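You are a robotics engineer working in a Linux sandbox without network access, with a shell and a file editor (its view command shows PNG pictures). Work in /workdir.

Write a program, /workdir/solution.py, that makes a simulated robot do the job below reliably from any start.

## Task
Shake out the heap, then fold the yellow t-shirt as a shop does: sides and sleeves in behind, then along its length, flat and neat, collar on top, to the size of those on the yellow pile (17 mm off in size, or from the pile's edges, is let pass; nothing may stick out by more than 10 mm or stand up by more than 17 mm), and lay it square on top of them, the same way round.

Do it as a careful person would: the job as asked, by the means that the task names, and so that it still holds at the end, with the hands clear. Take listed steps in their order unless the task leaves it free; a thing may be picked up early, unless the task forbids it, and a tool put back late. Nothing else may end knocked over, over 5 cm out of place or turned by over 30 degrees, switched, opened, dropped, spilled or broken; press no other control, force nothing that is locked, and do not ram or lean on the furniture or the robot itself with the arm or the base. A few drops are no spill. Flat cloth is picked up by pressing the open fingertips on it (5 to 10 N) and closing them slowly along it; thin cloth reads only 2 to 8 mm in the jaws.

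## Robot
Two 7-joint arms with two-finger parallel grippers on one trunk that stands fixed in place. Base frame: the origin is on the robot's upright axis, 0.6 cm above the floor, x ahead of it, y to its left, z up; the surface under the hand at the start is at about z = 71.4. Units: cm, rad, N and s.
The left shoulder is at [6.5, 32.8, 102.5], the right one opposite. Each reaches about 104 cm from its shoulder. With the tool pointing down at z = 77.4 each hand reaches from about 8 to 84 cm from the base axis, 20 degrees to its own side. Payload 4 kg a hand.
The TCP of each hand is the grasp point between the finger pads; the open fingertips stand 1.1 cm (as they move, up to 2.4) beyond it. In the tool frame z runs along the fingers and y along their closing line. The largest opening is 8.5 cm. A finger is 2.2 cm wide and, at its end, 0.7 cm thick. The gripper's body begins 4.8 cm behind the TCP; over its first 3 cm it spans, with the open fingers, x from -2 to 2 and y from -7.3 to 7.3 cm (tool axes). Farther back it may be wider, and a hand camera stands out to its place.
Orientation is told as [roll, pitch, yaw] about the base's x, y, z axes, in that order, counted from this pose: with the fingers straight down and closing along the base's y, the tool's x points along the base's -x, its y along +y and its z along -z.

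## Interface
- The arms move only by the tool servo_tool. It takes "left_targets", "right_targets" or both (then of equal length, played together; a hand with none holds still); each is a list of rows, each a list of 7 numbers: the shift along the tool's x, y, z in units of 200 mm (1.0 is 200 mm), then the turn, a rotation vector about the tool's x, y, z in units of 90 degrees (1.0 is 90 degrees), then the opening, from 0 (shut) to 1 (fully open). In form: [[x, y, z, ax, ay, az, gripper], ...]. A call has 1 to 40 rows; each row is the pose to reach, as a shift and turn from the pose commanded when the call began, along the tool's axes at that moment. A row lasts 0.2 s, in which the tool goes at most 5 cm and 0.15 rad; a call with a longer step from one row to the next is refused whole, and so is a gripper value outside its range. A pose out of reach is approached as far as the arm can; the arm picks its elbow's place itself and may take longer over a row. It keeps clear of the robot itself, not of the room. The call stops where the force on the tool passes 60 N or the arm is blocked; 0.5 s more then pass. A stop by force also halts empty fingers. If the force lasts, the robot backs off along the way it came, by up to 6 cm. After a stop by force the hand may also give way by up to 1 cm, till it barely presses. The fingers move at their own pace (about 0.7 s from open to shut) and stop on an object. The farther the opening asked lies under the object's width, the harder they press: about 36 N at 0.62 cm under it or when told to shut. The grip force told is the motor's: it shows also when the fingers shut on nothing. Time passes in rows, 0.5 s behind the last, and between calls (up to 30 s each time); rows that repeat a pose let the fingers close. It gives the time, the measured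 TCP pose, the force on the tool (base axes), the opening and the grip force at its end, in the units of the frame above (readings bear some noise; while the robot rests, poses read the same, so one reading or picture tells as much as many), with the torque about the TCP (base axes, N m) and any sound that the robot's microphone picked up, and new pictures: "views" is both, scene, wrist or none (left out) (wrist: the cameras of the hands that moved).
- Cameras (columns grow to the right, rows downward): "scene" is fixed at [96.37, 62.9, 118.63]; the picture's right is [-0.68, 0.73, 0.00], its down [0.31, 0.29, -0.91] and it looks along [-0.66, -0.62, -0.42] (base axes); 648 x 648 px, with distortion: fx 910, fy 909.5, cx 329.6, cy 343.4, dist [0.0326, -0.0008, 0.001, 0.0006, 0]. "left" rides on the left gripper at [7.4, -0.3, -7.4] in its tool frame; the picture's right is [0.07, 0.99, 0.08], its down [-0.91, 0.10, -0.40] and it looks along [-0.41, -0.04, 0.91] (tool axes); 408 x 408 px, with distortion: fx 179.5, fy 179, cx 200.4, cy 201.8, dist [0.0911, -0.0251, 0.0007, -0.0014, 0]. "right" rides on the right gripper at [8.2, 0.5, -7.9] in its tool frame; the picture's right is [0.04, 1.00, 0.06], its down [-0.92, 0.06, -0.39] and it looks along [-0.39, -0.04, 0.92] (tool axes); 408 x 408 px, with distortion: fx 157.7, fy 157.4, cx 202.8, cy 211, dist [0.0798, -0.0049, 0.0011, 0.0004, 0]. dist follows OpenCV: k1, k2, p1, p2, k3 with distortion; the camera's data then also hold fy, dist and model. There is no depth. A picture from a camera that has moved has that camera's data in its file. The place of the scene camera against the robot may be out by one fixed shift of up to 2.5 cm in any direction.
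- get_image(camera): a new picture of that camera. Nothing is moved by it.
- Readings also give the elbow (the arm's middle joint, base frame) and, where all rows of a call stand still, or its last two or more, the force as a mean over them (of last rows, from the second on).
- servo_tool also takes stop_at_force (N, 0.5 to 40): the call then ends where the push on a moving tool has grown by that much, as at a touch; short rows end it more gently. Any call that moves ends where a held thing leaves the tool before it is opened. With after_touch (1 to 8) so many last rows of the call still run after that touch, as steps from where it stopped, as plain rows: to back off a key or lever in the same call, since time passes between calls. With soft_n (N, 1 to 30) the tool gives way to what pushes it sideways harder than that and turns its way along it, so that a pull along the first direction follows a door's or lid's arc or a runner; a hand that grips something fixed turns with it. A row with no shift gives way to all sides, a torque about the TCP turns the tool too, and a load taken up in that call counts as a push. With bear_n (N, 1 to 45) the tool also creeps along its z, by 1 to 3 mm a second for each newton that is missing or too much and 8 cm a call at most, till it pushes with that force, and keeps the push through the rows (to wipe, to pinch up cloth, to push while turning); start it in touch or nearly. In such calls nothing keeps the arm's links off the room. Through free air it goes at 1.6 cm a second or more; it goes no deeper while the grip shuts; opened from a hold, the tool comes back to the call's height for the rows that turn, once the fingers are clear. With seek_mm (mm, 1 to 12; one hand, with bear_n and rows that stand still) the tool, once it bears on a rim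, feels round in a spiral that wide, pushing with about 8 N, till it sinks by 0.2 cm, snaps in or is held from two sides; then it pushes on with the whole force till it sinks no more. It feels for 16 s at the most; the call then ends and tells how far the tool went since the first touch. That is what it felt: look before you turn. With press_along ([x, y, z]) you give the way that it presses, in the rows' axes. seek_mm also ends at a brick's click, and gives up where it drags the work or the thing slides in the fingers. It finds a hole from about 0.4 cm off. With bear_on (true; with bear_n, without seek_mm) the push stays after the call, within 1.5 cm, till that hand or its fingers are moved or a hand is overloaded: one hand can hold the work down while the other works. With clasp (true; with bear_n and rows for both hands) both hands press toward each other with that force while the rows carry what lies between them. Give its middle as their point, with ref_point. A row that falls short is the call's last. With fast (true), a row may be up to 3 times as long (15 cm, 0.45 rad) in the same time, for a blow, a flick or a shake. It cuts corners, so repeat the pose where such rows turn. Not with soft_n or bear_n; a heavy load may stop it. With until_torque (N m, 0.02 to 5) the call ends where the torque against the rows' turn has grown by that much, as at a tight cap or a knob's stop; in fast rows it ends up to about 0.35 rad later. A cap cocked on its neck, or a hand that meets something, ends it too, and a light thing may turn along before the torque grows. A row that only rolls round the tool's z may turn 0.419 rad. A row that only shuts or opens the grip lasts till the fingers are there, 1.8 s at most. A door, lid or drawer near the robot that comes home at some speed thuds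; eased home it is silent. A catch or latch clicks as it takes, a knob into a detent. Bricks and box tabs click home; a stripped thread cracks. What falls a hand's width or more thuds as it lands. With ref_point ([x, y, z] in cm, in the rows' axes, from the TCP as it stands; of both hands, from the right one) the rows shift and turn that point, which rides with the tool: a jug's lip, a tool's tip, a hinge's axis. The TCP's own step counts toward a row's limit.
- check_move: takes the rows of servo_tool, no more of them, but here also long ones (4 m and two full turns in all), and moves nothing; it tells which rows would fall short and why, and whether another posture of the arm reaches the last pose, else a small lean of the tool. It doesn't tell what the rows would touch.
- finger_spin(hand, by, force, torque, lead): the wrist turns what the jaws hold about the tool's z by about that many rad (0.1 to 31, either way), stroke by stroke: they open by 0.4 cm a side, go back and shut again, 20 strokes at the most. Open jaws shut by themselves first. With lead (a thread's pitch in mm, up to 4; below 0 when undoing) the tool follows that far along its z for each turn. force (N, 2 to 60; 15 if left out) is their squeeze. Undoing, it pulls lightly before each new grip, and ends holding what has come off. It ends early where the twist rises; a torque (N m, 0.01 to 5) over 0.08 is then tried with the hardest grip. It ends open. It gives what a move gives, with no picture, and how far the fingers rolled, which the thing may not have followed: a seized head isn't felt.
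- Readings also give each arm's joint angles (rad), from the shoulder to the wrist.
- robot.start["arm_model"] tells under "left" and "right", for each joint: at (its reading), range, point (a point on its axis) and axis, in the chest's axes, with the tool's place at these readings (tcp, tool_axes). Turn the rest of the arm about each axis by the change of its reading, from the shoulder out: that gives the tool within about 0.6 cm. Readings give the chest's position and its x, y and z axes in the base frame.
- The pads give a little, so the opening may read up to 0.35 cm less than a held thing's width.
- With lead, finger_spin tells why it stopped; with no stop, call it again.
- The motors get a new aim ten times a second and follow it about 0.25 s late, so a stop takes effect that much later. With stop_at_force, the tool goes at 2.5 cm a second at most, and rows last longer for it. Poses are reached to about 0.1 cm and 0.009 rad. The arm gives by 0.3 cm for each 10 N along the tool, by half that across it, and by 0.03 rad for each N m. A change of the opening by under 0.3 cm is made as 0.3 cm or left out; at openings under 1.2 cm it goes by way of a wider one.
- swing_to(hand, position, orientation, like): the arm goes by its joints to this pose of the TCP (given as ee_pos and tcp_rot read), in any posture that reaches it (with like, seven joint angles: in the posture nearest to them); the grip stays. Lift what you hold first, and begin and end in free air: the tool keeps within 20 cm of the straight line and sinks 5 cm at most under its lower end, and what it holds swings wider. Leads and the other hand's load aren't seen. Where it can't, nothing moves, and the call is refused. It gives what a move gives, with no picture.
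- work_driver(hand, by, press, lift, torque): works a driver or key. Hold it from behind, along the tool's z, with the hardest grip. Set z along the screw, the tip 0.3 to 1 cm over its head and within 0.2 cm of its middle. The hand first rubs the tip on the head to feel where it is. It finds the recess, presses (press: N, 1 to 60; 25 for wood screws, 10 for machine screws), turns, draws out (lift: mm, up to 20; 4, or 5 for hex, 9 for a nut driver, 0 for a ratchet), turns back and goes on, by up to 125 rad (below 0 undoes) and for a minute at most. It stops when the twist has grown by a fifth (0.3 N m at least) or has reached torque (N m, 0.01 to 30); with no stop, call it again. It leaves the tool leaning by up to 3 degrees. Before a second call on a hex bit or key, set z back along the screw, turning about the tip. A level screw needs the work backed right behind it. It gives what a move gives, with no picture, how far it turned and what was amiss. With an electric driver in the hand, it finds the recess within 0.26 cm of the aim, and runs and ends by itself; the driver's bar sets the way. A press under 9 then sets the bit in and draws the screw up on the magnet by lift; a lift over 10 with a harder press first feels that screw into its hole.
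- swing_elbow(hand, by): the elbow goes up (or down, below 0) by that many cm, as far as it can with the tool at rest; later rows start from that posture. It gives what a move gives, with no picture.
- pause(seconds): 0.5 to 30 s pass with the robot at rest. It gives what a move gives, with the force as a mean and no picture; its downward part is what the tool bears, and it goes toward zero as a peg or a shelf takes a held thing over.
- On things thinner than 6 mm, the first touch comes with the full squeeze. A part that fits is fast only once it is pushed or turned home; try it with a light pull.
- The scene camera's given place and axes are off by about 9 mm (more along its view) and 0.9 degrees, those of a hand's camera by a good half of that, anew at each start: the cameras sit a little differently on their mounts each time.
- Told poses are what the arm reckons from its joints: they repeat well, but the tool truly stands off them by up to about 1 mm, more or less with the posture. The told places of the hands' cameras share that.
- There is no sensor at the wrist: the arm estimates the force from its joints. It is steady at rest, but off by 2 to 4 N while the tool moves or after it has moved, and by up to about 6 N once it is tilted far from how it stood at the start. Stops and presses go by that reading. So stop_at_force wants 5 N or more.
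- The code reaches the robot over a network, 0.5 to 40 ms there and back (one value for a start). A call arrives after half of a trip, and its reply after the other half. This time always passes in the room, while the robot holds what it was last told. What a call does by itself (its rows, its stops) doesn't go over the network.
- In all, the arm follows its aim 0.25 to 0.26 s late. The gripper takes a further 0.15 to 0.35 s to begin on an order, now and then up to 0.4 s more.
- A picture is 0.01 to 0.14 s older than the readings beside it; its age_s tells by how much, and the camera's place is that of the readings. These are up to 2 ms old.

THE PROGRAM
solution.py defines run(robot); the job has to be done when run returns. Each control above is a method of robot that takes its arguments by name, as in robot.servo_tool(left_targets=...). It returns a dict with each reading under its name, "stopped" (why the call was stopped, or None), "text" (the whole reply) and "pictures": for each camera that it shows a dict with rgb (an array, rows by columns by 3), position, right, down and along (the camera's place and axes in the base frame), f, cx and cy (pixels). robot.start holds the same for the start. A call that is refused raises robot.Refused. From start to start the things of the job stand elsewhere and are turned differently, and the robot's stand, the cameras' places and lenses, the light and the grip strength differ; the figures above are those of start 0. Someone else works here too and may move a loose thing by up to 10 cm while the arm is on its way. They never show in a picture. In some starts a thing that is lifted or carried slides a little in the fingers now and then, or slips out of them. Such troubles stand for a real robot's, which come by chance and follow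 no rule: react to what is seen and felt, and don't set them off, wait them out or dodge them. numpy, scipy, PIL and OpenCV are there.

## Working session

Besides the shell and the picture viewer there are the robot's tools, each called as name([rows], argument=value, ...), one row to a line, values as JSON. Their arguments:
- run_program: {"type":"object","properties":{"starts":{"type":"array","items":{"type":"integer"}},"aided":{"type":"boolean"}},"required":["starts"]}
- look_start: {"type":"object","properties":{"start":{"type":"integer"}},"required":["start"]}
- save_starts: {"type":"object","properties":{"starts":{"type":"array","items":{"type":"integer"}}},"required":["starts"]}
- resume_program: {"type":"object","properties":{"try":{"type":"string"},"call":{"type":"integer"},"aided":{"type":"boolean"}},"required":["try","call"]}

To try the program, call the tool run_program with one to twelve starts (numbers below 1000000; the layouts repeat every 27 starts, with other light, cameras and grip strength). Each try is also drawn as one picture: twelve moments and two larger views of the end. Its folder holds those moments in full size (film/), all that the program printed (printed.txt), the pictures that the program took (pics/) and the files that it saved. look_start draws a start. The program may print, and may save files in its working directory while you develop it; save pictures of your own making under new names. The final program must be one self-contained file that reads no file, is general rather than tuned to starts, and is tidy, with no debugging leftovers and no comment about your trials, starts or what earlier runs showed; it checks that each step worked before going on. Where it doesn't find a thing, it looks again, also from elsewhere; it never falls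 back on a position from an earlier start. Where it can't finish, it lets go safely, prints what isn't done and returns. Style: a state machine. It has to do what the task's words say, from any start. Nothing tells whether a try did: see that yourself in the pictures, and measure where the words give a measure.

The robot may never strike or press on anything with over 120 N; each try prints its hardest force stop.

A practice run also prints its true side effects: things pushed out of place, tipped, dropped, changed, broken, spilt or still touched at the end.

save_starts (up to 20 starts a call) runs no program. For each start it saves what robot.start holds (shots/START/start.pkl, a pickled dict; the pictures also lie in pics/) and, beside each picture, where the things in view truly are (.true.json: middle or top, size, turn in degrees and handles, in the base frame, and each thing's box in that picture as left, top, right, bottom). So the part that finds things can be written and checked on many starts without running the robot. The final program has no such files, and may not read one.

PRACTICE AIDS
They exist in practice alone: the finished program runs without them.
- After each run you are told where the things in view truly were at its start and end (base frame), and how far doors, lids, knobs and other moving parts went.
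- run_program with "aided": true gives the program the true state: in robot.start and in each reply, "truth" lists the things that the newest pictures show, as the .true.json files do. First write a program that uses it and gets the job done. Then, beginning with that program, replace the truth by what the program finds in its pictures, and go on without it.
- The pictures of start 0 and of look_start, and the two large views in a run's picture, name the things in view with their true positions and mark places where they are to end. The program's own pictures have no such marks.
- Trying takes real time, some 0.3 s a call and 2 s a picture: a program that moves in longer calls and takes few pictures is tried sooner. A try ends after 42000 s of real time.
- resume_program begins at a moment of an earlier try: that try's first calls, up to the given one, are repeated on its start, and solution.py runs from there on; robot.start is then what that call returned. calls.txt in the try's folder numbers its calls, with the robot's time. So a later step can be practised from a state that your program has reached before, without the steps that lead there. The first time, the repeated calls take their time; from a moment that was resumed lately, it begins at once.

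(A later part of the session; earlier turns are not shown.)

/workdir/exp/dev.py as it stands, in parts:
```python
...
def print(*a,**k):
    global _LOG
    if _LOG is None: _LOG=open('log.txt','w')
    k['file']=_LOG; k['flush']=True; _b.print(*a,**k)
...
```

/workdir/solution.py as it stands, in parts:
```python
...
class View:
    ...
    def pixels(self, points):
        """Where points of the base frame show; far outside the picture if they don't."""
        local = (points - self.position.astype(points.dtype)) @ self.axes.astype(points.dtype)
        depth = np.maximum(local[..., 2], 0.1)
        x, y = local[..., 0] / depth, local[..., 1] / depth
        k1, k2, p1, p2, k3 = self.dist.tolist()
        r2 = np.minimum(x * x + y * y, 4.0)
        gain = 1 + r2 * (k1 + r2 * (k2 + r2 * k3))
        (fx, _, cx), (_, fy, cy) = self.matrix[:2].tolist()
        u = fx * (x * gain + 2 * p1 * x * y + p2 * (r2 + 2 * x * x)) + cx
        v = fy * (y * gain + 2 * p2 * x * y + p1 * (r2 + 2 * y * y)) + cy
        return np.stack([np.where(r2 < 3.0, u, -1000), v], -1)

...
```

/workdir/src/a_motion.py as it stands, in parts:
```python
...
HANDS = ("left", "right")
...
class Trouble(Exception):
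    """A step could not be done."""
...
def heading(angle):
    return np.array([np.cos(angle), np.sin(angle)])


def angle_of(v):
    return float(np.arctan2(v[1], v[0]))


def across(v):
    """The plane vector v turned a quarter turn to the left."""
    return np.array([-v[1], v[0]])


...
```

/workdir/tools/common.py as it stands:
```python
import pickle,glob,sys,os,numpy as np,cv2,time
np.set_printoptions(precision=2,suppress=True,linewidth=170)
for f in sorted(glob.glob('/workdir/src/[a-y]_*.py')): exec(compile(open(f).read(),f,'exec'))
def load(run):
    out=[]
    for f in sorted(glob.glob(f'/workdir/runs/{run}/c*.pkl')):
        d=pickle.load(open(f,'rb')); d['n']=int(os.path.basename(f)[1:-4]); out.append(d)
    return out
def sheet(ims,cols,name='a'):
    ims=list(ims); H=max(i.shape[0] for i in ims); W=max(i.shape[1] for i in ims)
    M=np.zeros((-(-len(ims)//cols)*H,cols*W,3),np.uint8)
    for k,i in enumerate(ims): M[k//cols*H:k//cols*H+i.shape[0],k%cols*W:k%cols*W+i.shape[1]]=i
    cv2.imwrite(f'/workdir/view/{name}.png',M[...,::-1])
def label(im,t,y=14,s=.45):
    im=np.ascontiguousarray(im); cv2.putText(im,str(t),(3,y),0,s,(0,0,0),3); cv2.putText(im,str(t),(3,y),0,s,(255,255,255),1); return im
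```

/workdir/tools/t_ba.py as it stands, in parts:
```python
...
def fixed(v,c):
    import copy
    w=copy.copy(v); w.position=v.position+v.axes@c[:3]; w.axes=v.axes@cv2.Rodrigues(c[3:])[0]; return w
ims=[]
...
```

View /workdir/view/a.png

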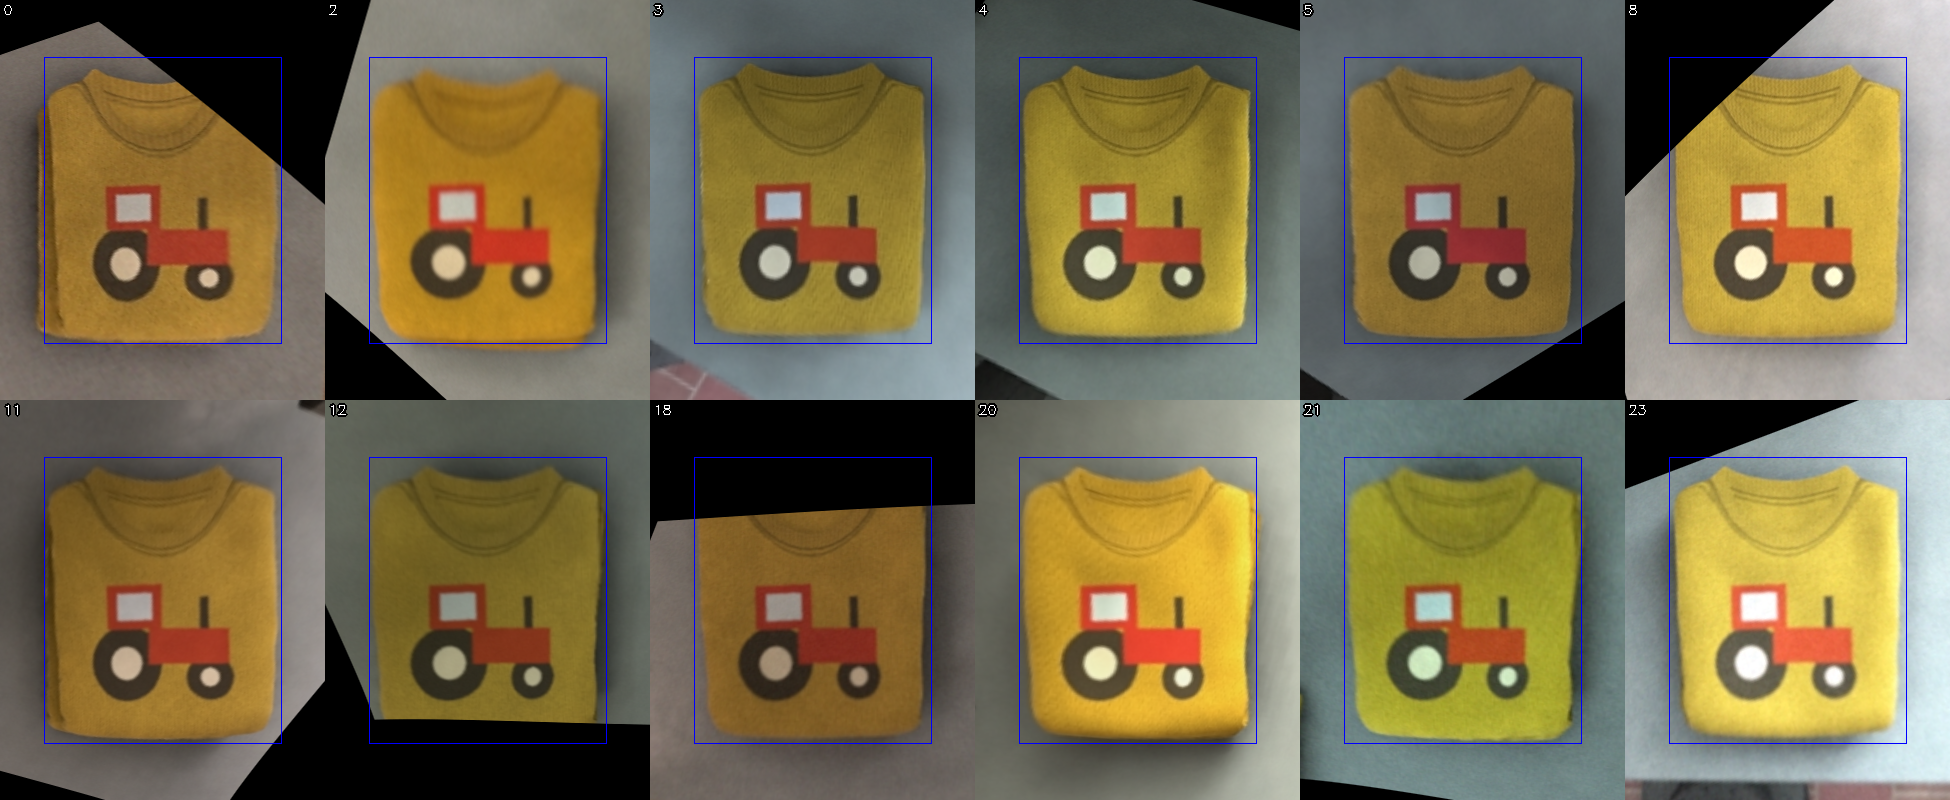

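```bash
cd /workdir; cat > tools/t_col.py <<'E'
exec(open('/workdir/tools/common.py').read())
ims=[];H=[]
for s in range(27):
    d=pickle.load(open(f'/workdir/shots/{s}/start.pkl','rb'))
    for h in HANDS:
        rgb=d['pictures'][h]['rgb']; f=cv2.GaussianBlur(rgb,(0,0),.8).astype('f4')+4; r,g,b=f[...,0],f[...,1],f[...,2]
        u=np.log(r/g); v=np.log(g/b)
        y=(v>.75)&(u<.5)&(u>-.15)&(r>45)
        y[:150]=0
        y=cv2.morphologyEx(y.astype('u1'),cv2.MORPH_OPEN,np.ones((9,9)))
        dist=ndimage.distance_transform_edt(1-y); ring=(dist>6)&(dist<14)&(g>60)
        u0,v0=np.median(u[ring]),np.median(v[ring])
        H.append([s,u0,v0,*np.percentile(u[y>0]-u0,[2,50,98]),*np.percentile(v[y>0]-v0,[2,50,98]),np.median(u[60:110]-u0),np.median(v[60:110]-v0)])
H=np.array(H); print(H.min(0)); print(np.median(H,0)); print(H.max(0)); print(H[np.argsort(-H[:,-1])[:5]]); print(H[np.argsort(H[:,7])[:5]])
for s in (0,2,3,4,5,8,11,12,18,20,21,23):
    D=load(f'005_start{s}')
    for d in D[-2:]:
        for h,p in d['pictures'].items(): ims.append(label(cv2.resize(p['rgb'][:330],None,fx=.8,fy=.8,interpolation=cv2.INTER_AREA),s))
sheet(ims,6)
E
python3 tools/t_col.py
```

```text
Traceback (most recent call last):
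  File "/workdir/tools/t_col.py", line 13, in <module>
    H.append([s,u0,v0,*np.percentile(u[y>0]-u0,[2,50,98]),*np.percentile(v[y>0]-v0,[2,50,98]),np.median(u[60:110]-u0),np.median(v[60:110]-v0)])
                       ~~~~~~~~~~~~~^^^^^^^^^^^^^^^^^^^^^
IndexError: index -1 is out of bounds for axis 0 with size 0
```

View /workdir/view/a.png

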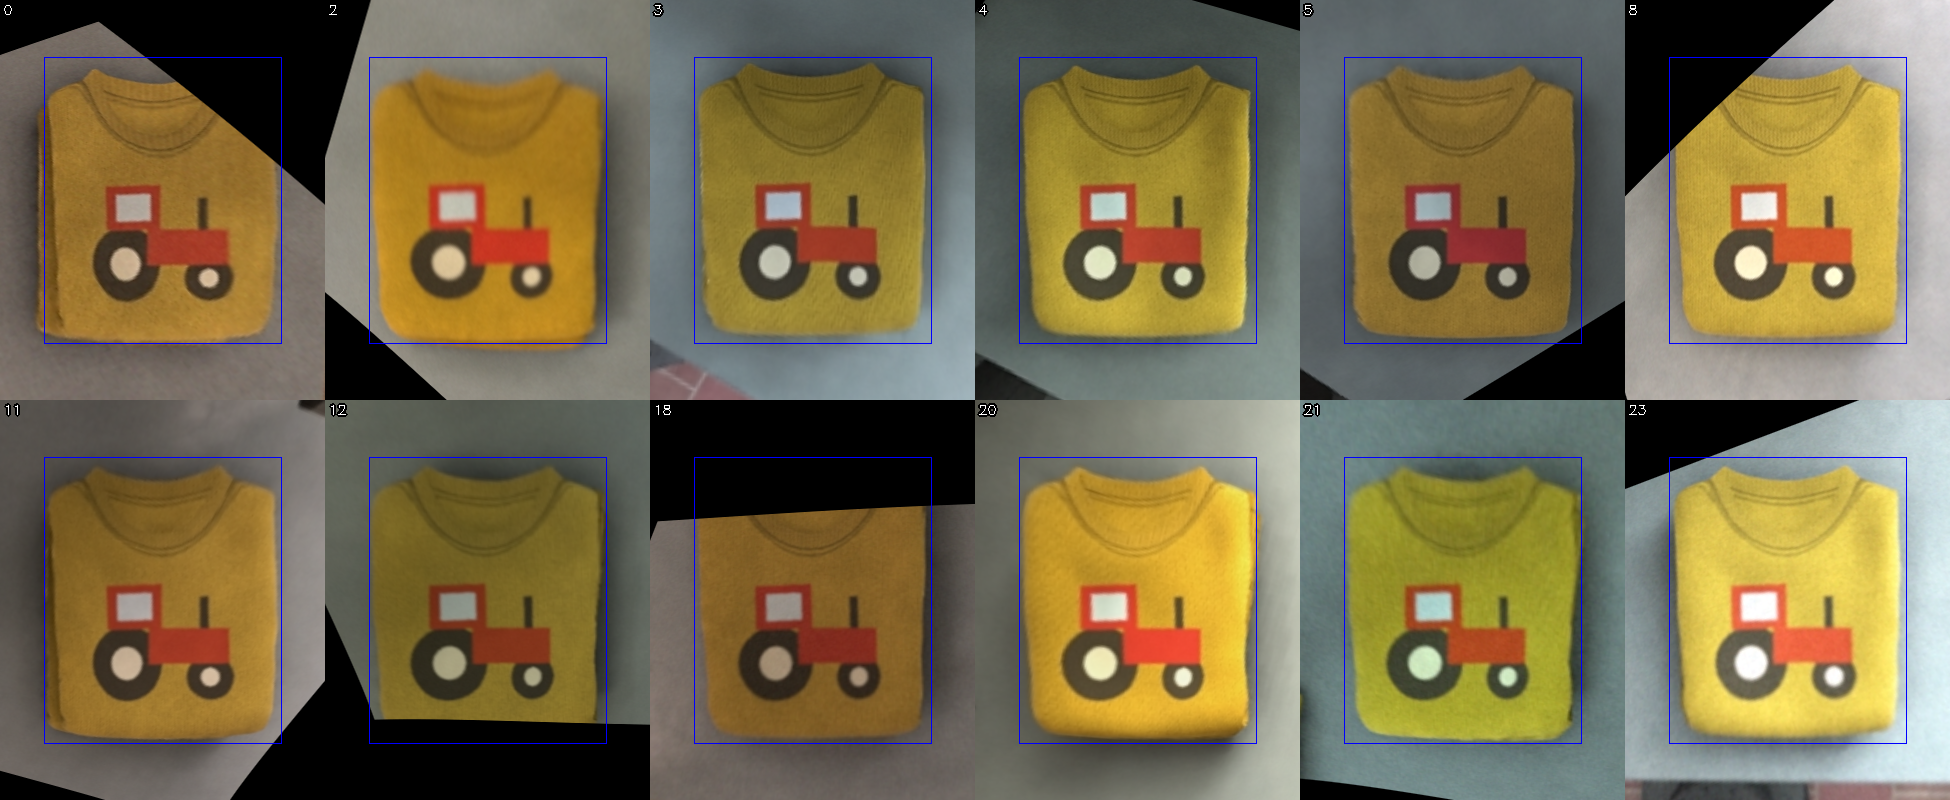

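```bash
cd /workdir; sed -i 's/y=(v>.75)/y=(v>.6)/; s/^        dist=ndimage/        if not y.any(): print("none",s,h); continue\n        dist=ndimage/' tools/t_col.py; python3 tools/t_col.py
```

```text
none 1 left
[ 0.   -0.2  -0.11  0.12  0.15  0.21  0.49  0.66  0.76 -0.   -0.02]
[13.   -0.03  0.05  0.18  0.23  0.3   0.6   0.83  1.07  0.23  0.1 ]
[26.    0.1   0.2   0.27  0.31  0.47  0.74  1.37  1.88  0.35  0.29]
[[10.   -0.05  0.01  0.16  0.2   0.31  0.68  1.19  1.78  0.2   0.29]
 [ 0.   -0.06  0.09  0.17  0.22  0.26  0.55  0.84  1.1   0.2   0.28]
 [ 0.    0.1   0.08  0.16  0.2   0.24  0.56  0.78  0.9   0.17  0.25]
 [18.    0.09  0.07  0.18  0.22  0.27  0.55  0.72  0.93  0.23  0.23]
 [ 7.   -0.03 -0.03  0.13  0.16  0.32  0.66  1.3   1.63  0.25  0.21]]
[[26.   -0.02  0.04  0.22  0.26  0.32  0.57  0.66  0.76  0.23  0.03]
 [ 5.   -0.01 -0.03  0.25  0.27  0.29  0.63  0.71  0.76  0.17  0.14]
 [18.    0.09  0.07  0.18  0.22  0.27  0.55  0.72  0.93  0.23  0.23]
 [ 4.    0.04  0.04  0.17  0.2   0.24  0.58  0.74  0.9   0.26  0.18]
 [24.    0.02  0.03  0.23  0.26  0.39  0.59  0.74  0.82  0.16  0.19]]
```

View /workdir/view/a.png

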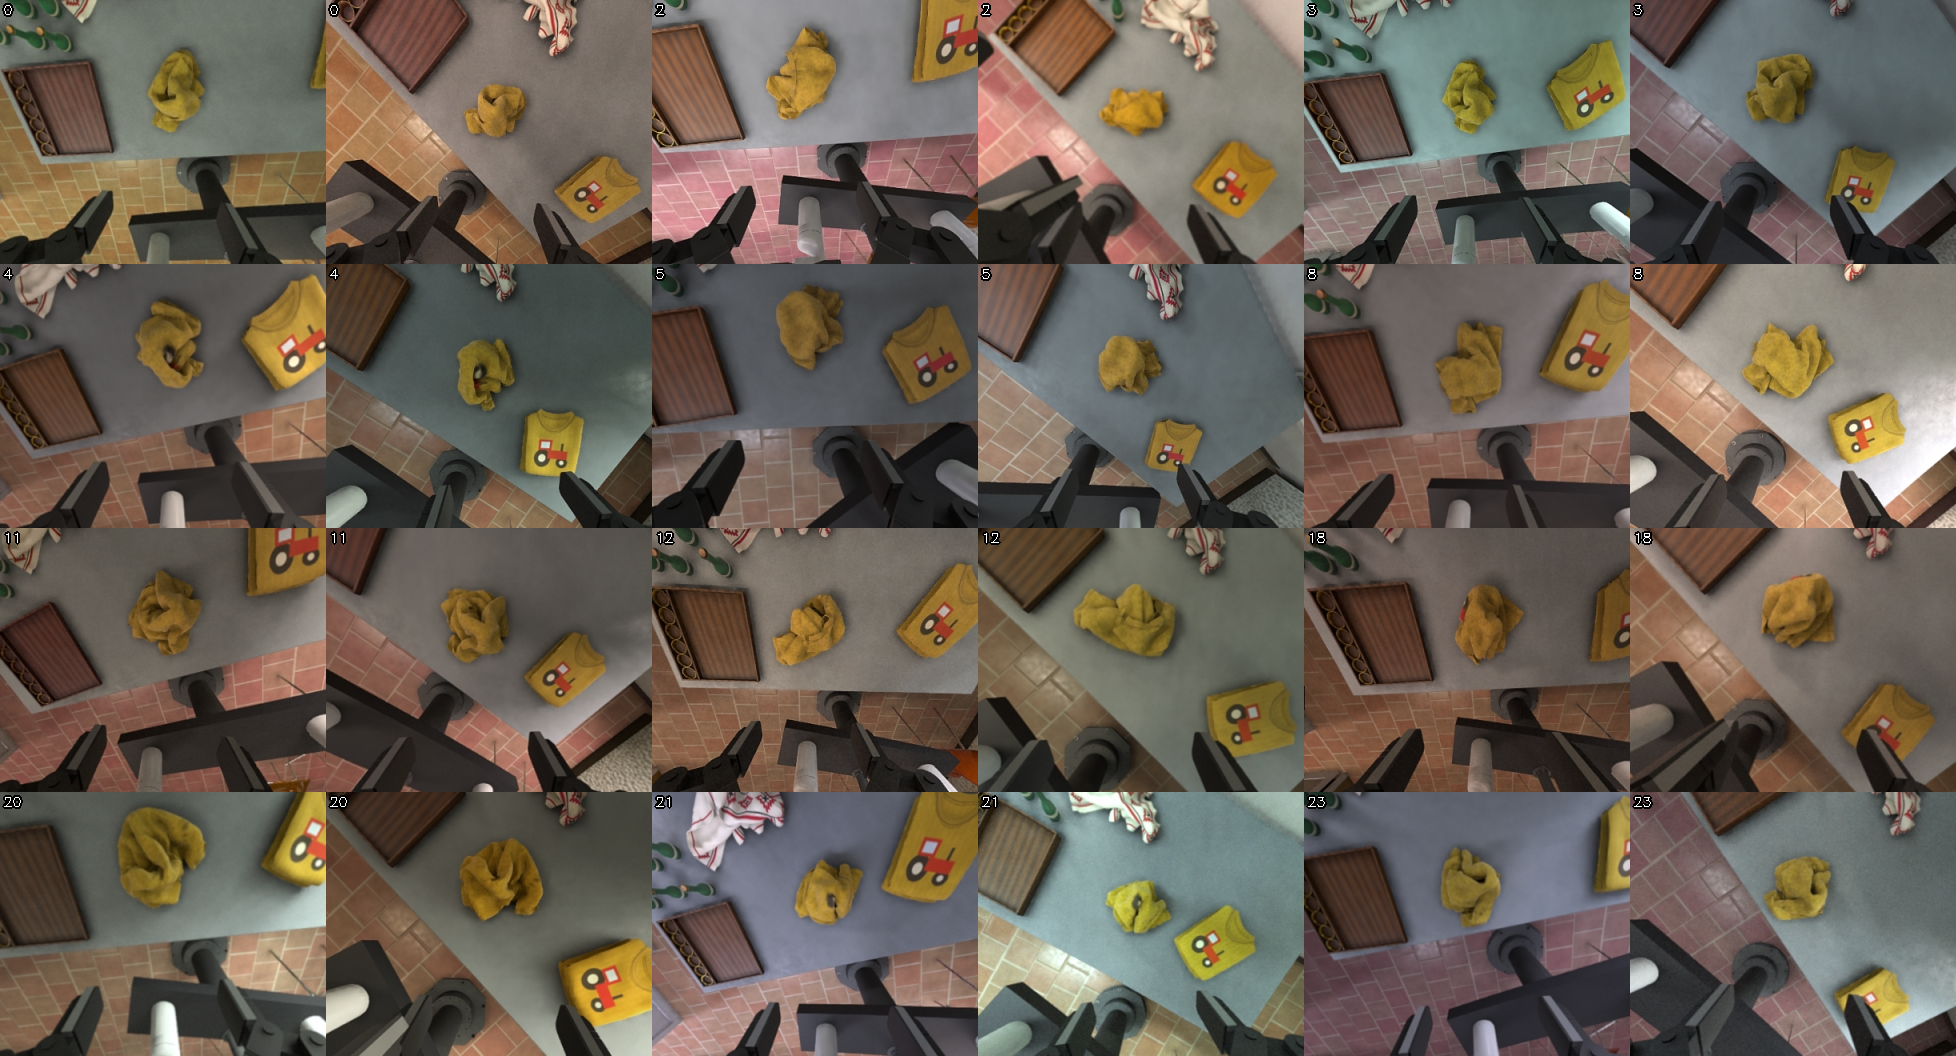

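```bash
cd /workdir; cat > src/b_vision.py <<'E'


# ---------------------------------------------------------------- seeing

class Eye:
    """What has been learnt about one hand's camera."""

    def __init__(self):
        self.mount = np.zeros(6)            # shift and turn from the told place, in its own axes
        self.table_tint = np.zeros(2)       # log(red / green), log(green / blue)
        self.cloth_tint = 0.85              # log(green / blue) of the cloth over the table's


class View:
    """A picture of a hand's camera, with the camera's place."""

    def __init__(self, picture, eye, tool_axes):
        self.rgb = np.asarray(picture["rgb"])
        self.eye = eye
        self.tool_axes = tool_axes
        self.told = (np.array(picture["position"], float),
                     np.array([picture["right"], picture["down"], picture["along"]], float).T)
        self.matrix = np.array([[picture["f"], 0, picture["cx"]],
                                [0, picture.get("fy", picture["f"]), picture["cy"]], [0, 0, 1]], float)
        self.dist = np.array(picture.get("dist", np.zeros(5)), float)
        self.logs = np.log(cv2.GaussianBlur(self.rgb.astype(np.float32), (0, 0), 0.7) + 4)
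        self.remount(eye.mount)

    def remount(self, mount):
        position, axes = self.told
        self.position = position + axes @ mount[:3]
        self.axes = axes @ cv2.Rodrigues(mount[3:])[0]

    def pixels(self, points):
        """Where points of the base frame show; far outside the picture if they don't."""
        local = (points - self.position.astype(points.dtype)) @ self.axes.astype(points.dtype)
        depth = np.maximum(local[..., 2], 0.1)
        x, y = local[..., 0] / depth, local[..., 1] / depth
        k1, k2, p1, p2, k3 = self.dist.tolist()
        r2 = np.minimum(x * x + y * y, 4.0)
        gain = 1 + r2 * (k1 + r2 * (k2 + r2 * k3))
        (fx, _, cx), (_, fy, cy) = self.matrix[:2].tolist()
        u = fx * (x * gain + 2 * p1 * x * y + p2 * (r2 + 2 * x * x)) + cx
        v = fy * (y * gain + 2 * p2 * x * y + p1 * (r2 + 2 * y * y)) + cy
        return np.stack([np.where(r2 < 3.0, u, -1000), v], -1)

    def clear(self):
        """The part of the picture that the hand itself doesn't hide."""
        ray = self.tool_axes @ [-0.6, 0, 1]
        mask = np.zeros(self.rgb.shape[:2], np.float32)
        mask[2:int(self.pixels(self.position + ray)[1]), 2:-2] = 1
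        return mask

    def tints(self):
        """How much redder and how much yellower than the table each pixel is."""
        red, green, blue = np.moveaxis(self.logs, -1, 0)
        redder, yellower = self.eye.table_tint.tolist()
        return red - green - redder, green - blue - yellower

    def yellowness(self):
        """About 1 on the cloth and 0 on the table."""
        redder, yellower = self.tints()
        share = (1 - np.exp(-yellower)) / float(1 - np.exp(-self.eye.cloth_tint))
        return np.where((redder < 0.7 * yellower) & (redder > -0.08), share, np.minimum(share, 0)).astype(np.float32)

    def redness(self):
        redder, yellower = self.tints()
        return ((redder > 0.5 * self.eye.cloth_tint) & (redder > 1.5 * yellower)).astype(np.float32)

    def bareness(self):
        """1 where the picture is smooth and has the table's colour."""
        redder, yellower = (cv2.GaussianBlur(t, (0, 0), 1.5) for t in self.tints())
        rough = ndimage.gaussian_gradient_magnitude(self.logs[..., 2], 1.2)
        return ((np.abs(redder) < 0.07) & (np.abs(yellower) < 0.15) & (rough < 0.035)).astype(np.float32)


class Grid:
    """A map of a level rectangle seen from above; its rows run against the way `up`."""

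    def __init__(self, centre, size, cell, up=0.0):
        self.cell = cell
        self.shape = (int(size[0] / cell), int(size[1] / cell))
        self.steps = -cell * np.array([across(heading(up)), heading(up)])
        self.corner = np.asarray(centre[:2]) - np.array(self.shape[::-1]) / 2 @ self.steps
        rows, cols = np.indices(self.shape)
        self.points = self.to_xy(np.stack([cols, rows], -1)).astype(np.float32)

    def to_xy(self, cells):
        return self.corner + np.asarray(cells, float) @ self.steps

    def to_cells(self, xy):
        return (np.asarray(xy) - self.corner) @ self.steps.T / self.cell ** 2

    def draw(self, view, z, *images):
        """Images of the view, laid on the level z."""
        uv = view.pixels(np.dstack([self.points, np.full(self.shape, z, np.float32)])).astype(np.float32)
        return [cv2.remap(image, uv, None, cv2.INTER_LINEAR) for image in images]

    def read(self, image, xy):
        cells = self.to_cells(xy)
        return ndimage.map_coordinates(image, [np.atleast_1d(cells[..., 1]), np.atleast_1d(cells[..., 0])],
                                       order=1, mode="nearest")

    def fill(self, polygon):
        corners = np.round(16 * self.to_cells(polygon)).astype(np.int32)
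        return cv2.fillPoly(np.zeros(self.shape, np.uint8), [corners], 1, shift=4) > 0

    def depth(self, mask):
        """How far inside the mask each cell lies; below 0 outside."""
        inside = cv2.distanceTransform(mask.astype(np.uint8), cv2.DIST_L2, 5)
        outside = cv2.distanceTransform((~mask).astype(np.uint8), cv2.DIST_L2, 5)
        return self.cell * np.clip(np.where(mask, inside - 0.5, 0.5 - outside), -1e4, 1e4)

    def grown(self, mask, by):
        return self.depth(mask) > -by

    def area(self, mask):
        return np.count_nonzero(mask) * self.cell ** 2

    def patches(self, mask, least):
        """The connected parts of the mask with at least that area, largest first."""
        _, labels, stats, _ = cv2.connectedComponentsWithStats(mask.astype(np.uint8), connectivity=4)
        areas = stats[1:, cv2.CC_STAT_AREA] * self.cell ** 2
        return [labels == k + 1 for k in np.argsort(-areas) if areas[k] >= least]

    def middle(self, mask):
        return self.points[mask].mean(0, dtype=float)

    def outline(self, mask):
        contours = cv2.findContours(mask.astype(np.uint8), cv2.RETR_EXTERNAL, cv2.CHAIN_APPROX_NONE)[0]
        return self.to_xy(max(contours, key=len)[:, 0])

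    def hull(self, mask):
        return self.to_xy(cv2.convexHull(cv2.findNonZero(mask.astype(np.uint8)))[:, 0])


class Frame:
    """A place and a bearing on the table; its coordinates are (ahead, to the left)."""

    def __init__(self, origin, angle):
        self.origin, self.angle = np.array(origin[:2], float), float(angle)
        self.ahead = heading(angle)
        self.left = across(self.ahead)

    def out(self, local):
        return self.origin + np.asarray(local, float) @ np.array([self.ahead, self.left])

    def into(self, xy):
        return (np.asarray(xy, float) - self.origin) @ np.array([self.ahead, self.left]).T

    @staticmethod
    def matching(local, xy):
        """The frame that brings the local points nearest to the seen ones."""
        a, b = local - local.mean(0), xy - xy.mean(0)
        angle = np.arctan2((a[:, 0] * b[:, 1] - a[:, 1] * b[:, 0]).sum(), (a * b).sum())
        return Frame(xy.mean(0) - Frame((0, 0), angle).out(local.mean(0)), angle)


def rectangle(length, width):
    return np.array([[1, 1], [1, -1], [-1, -1], [-1, 1]]) * [length / 2, width / 2]


# The print's white spots (small hub, window, large hub) from a folded shirt's middle, collar ahead.
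PRINT_SPOTS = np.array([[-6.1, -3.6], [-0.5, 2.35], [-5.0, 3.0]])


def find_prints(view, centre, span, z):
    """The white spots of each whole print that lies flat on the level z."""
    grid = Grid(centre, (span, span), max(0.15, span / 600))
    yellow, red, blue = grid.draw(view, z, view.yellowness(), view.redness(), view.rgb[..., 2].astype(np.float32))
    found = []
    for cloth in grid.patches(yellow > 0.5, 150):
        inner = grid.fill(grid.outline(cloth)) & ~cloth
        if grid.area(inner & (red > 0.5)) < 8:
            continue
        white = inner & (blue > 0.4 * np.median(blue[cloth]) + 0.6 * np.percentile(blue[inner], 95))
        spots = np.array([grid.middle(s) for s in grid.patches(white, 0.3)[:3]])
        if len(spots) < 3:
            continue
        spots = spots[np.argsort(np.linalg.norm(np.roll(spots, 1, 0) - np.roll(spots, 2, 0), axis=1))]
        if np.abs(Frame.matching(PRINT_SPOTS, spots).out(PRINT_SPOTS) - spots).max() < 0.8:
            found.append(spots)
    return found


def learn_colours(view, pile, z):
    """Takes the tints of table and cloth for the view's camera from the pile and its surroundings."""
    grid = Grid(pile.origin, (44, 44), 0.4)
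    logs, clear = grid.draw(view, z, view.logs, view.clear())
    depth = grid.depth(grid.fill(pile.out(rectangle(21, 18))))
    tints = -np.diff(logs, axis=2)
    ring, top = (clear > 0.99) & (depth < -4) & (depth > -8), (clear > 0.99) & (depth > 1) & (depth < 3)
    if grid.area(ring) > 100 and grid.area(top) > 30:
        view.eye.table_tint = np.median(tints[ring], 0)
        view.eye.cloth_tint = float(np.median(tints[top][:, 1]) - view.eye.table_tint[1])


def calibrate(sightings, z):
    """Fits the cameras' mounts and the spots' place to (view, spots) pairs; gives spots and height."""
    eyes = list({id(view.eye): view.eye for view, _ in sightings}.values())
    seen = [view.pixels(np.c_[spots, [z] * 3]) for view, spots in sightings]
    spread = np.tile([0.4, 0.4, 0.8, 0.008, 0.008, 0.008], len(eyes))

    def misfit(x):
        points = np.c_[x[:6].reshape(3, 2), [x[6]] * 3]
        errors = [x[7:] / spread, [(x[6] - z) / 2]]
        for (view, _), pixels in zip(sightings, seen):
            view.remount(x[7:].reshape(-1, 6)[eyes.index(view.eye)])
            errors.append((view.pixels(points) - pixels).ravel() / 0.3)
        return np.concatenate(errors)

    guess = np.r_[np.median([spots for _, spots in sightings], 0).ravel(), z, 0 * spread]
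    fit = optimize.least_squares(misfit, guess, loss="soft_l1", max_nfev=80)
    if np.abs(fit.fun).max() > 8:
        return None
    for eye, mount in zip(eyes, fit.x[7:].reshape(-1, 6)):
        eye.mount = mount
    return fit.x[:6].reshape(3, 2), float(fit.x[6])


class Table:
    """The table's top round the shirt: where it is bare, and its near edge."""

    def __init__(self, views, heap, z):
        self.grid = grid = Grid(heap, (130, 130), 0.5)
        near = np.linalg.norm(grid.points - heap, axis=2)
        bare, cloth = np.zeros(grid.shape, bool), np.zeros(grid.shape, bool)
        for view in views:
            smooth, yellow = grid.draw(view, z, view.bareness() * view.clear(), view.yellowness())
            for patch in grid.patches(grid.grown(smooth > 0.5, -0.7), 500):
                if near[patch].min() < 20:
                    bare |= grid.grown(patch, 1.2)
            for patch in grid.patches(yellow > 0.6, 80):
                if near[patch].min() < 5:
                    cloth |= grid.fill(grid.hull(patch))
        if grid.area(bare) < 1000:
            raise Trouble("the table round the shirt wasn't seen")
        hull = grid.hull(bare)
        self.top = grid.depth(grid.fill(hull))
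        free = (bare | grid.grown(cloth, 3.5)) & (self.top > 0)
        self.free = ~np.any(grid.patches(~free, 8), 0)
        self.room = grid.depth(self.free)
        self.edge = self.near_edge(grid.outline(self.top > 0), grid.depth(bare), heap)

    def near_edge(self, rim, bare_depth, heap):
        """A frame on the edge that faces the robot, pointing across the table."""
        rim = rim[self.grid.read(bare_depth, rim) > -0.8]
        best = (0, None)
        for angle in angle_of(heap) + np.radians(np.arange(-60, 60, 1.0)):
            offsets = rim @ heading(angle)
            on = offsets < offsets.min() + 1.5
            best = max(best, (on.sum(), on), key=lambda b: b[0])
        points = rim[best[1]]
        ahead = np.linalg.svd(points - points.mean(0), full_matrices=False)[2][1]
        ahead *= np.sign(ahead @ (heap - points.mean(0)))
        return Frame(heap - ((heap - points.mean(0)) @ ahead) * ahead, angle_of(ahead))
E
cat > tools/t_map.py <<'E'
exec(open('/workdir/tools/common.py').read())
ims=[]
for s in (0,2,3,4,5,8,11,12,18,20,21,23):
    D=load(f'005_start{s}'); eyes={h:Eye() for h in HANDS}
    V=[View(p,eyes[h],Rotation.from_euler('xyz',d['state'][h+'_tcp_rot']).as_matrix()*[-1,1,-1]) for d in D for h,p in d['pictures'].items()]
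    t0=time.time(); S=[(v,sp) for v in V for sp in find_prints(v,(65,0),150,75.5)]; n0=len(S)
    pile=Frame.matching(PRINT_SPOTS,S[0][1])
    for v,sp in S: learn_colours(v,pile,75.5)
    S=[(v,sp) for v in V for sp in find_prints(v,pile.origin,44,75.5)]
    sp,z=calibrate(S,75.5); pile=Frame.matching(PRINT_SPOTS,sp)
    for v in V: v.remount(v.eye.mount)
    heap=np.array([t for t in D[-1]['truth'] if t['name']=='yellow t-shirt'][0]['centre'][:2])
    T=Table(V[-2:],heap,z-3.7); G=T.grid
    print(s,n0,len(S),[(e.table_tint,round(e.cloth_tint,2)) for e in eyes.values()],T.edge.origin,round(np.degrees(T.edge.angle),1),'room %.1f'%T.room.max(),'%.1fs'%(time.time()-t0))
    im=np.maximum(*[G.draw(v,z-3.7,v.rgb*v.clear()[...,None].astype('u1'))[0] for v in V[-2:]])
    im[np.abs(T.room)<.4]=(255,255,255)
    pt=lambda p:tuple(G.to_cells(p).round().astype(int).tolist())
    cv2.line(im,pt(T.edge.out((0,-50))),pt(T.edge.out((0,50))),(255,0,255),1)
    for y,c in((33,(0,255,0)),(-33,(0,128,255))):
        for r in(72,88,96): cv2.circle(im,pt((6,y)),2*r,c,1)
    ims.append(label(cv2.resize(im[20:220],None,fx=1.8,fy=1.8),s))
sheet(ims,4)
E
python3 tools/t_map.py
```

```text
0 12 12 [(array([-0.07,  0.1 ], dtype=float32), 0.94), (array([0.08, 0.08], dtype=float32), 0.7)] [45.29 19.15] -5.5 room 24.1 0.7s
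2 14 14 [(array([-0.01, -0.02], dtype=float32), 0.93), (array([0.01, 0.08], dtype=float32), 1.21)] [33.97 37.29] 12.3 room 23.0 0.8s
3 14 14 [(array([-0.2 ,  0.04], dtype=float32), 1.01), (array([-0.11, -0.04], dtype=float32), 0.94)] [41.56 22.99] 0.9 room 23.2 0.7s
4 12 12 [(array([0.03, 0.03], dtype=float32), 0.84), (array([-0.11,  0.06], dtype=float32), 0.98)] [38.71 23.51] 5.9 room 23.2 0.7s
5 15 15 [(array([-0.03, -0.04], dtype=float32), 0.72), (array([-0.08, -0.02], dtype=float32), 0.82)] [47.96 -6.35] -37.7 room 22.2 0.8s
8 8 8 [(array([ 0.06, -0.01], dtype=float32), 0.78), (array([0., 0.]), 0.85)] [41.08 25.93] 6.0 room 22.6 0.6s
11 14 13 [(array([0.04, 0.08], dtype=float32), 0.81), (array([0.05, 0.05], dtype=float32), 0.84)] [38.87 11.63] -1.5 room 22.2 0.7s
12 8 8 [(array([0.05, 0.07], dtype=float32), 0.78), (array([0., 0.]), 0.85)] [36.39 38.52] 12.5 room 23.4 0.6s
18 11 11 [(array([0.07, 0.07], dtype=float32), 0.8), (array([0.07, 0.06], dtype=float32), 0.67)] [34.37 35.49] 11.8 room 23.1 0.6s
20 10 9 [(array([-0.08,  0.03], dtype=float32), 0.94), (array([-0.01,  0.11], dtype=float32), 1.13)] [34.42 37.04] 14.6 room 22.9 0.6s
21 6 6 [(array([-0.03, -0.12], dtype=float32), 1.16), (array([0., 0.]), 0.85)] [38.94 25.84] 11.6 room 22.7 0.5s
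23 16 17 [(array([-0.04, -0.12], dtype=float32), 0.9), (array([-0.09, -0.01], dtype=float32), 0.84)] [47.02 19.18] -9.7 room 23.9 0.6s
```

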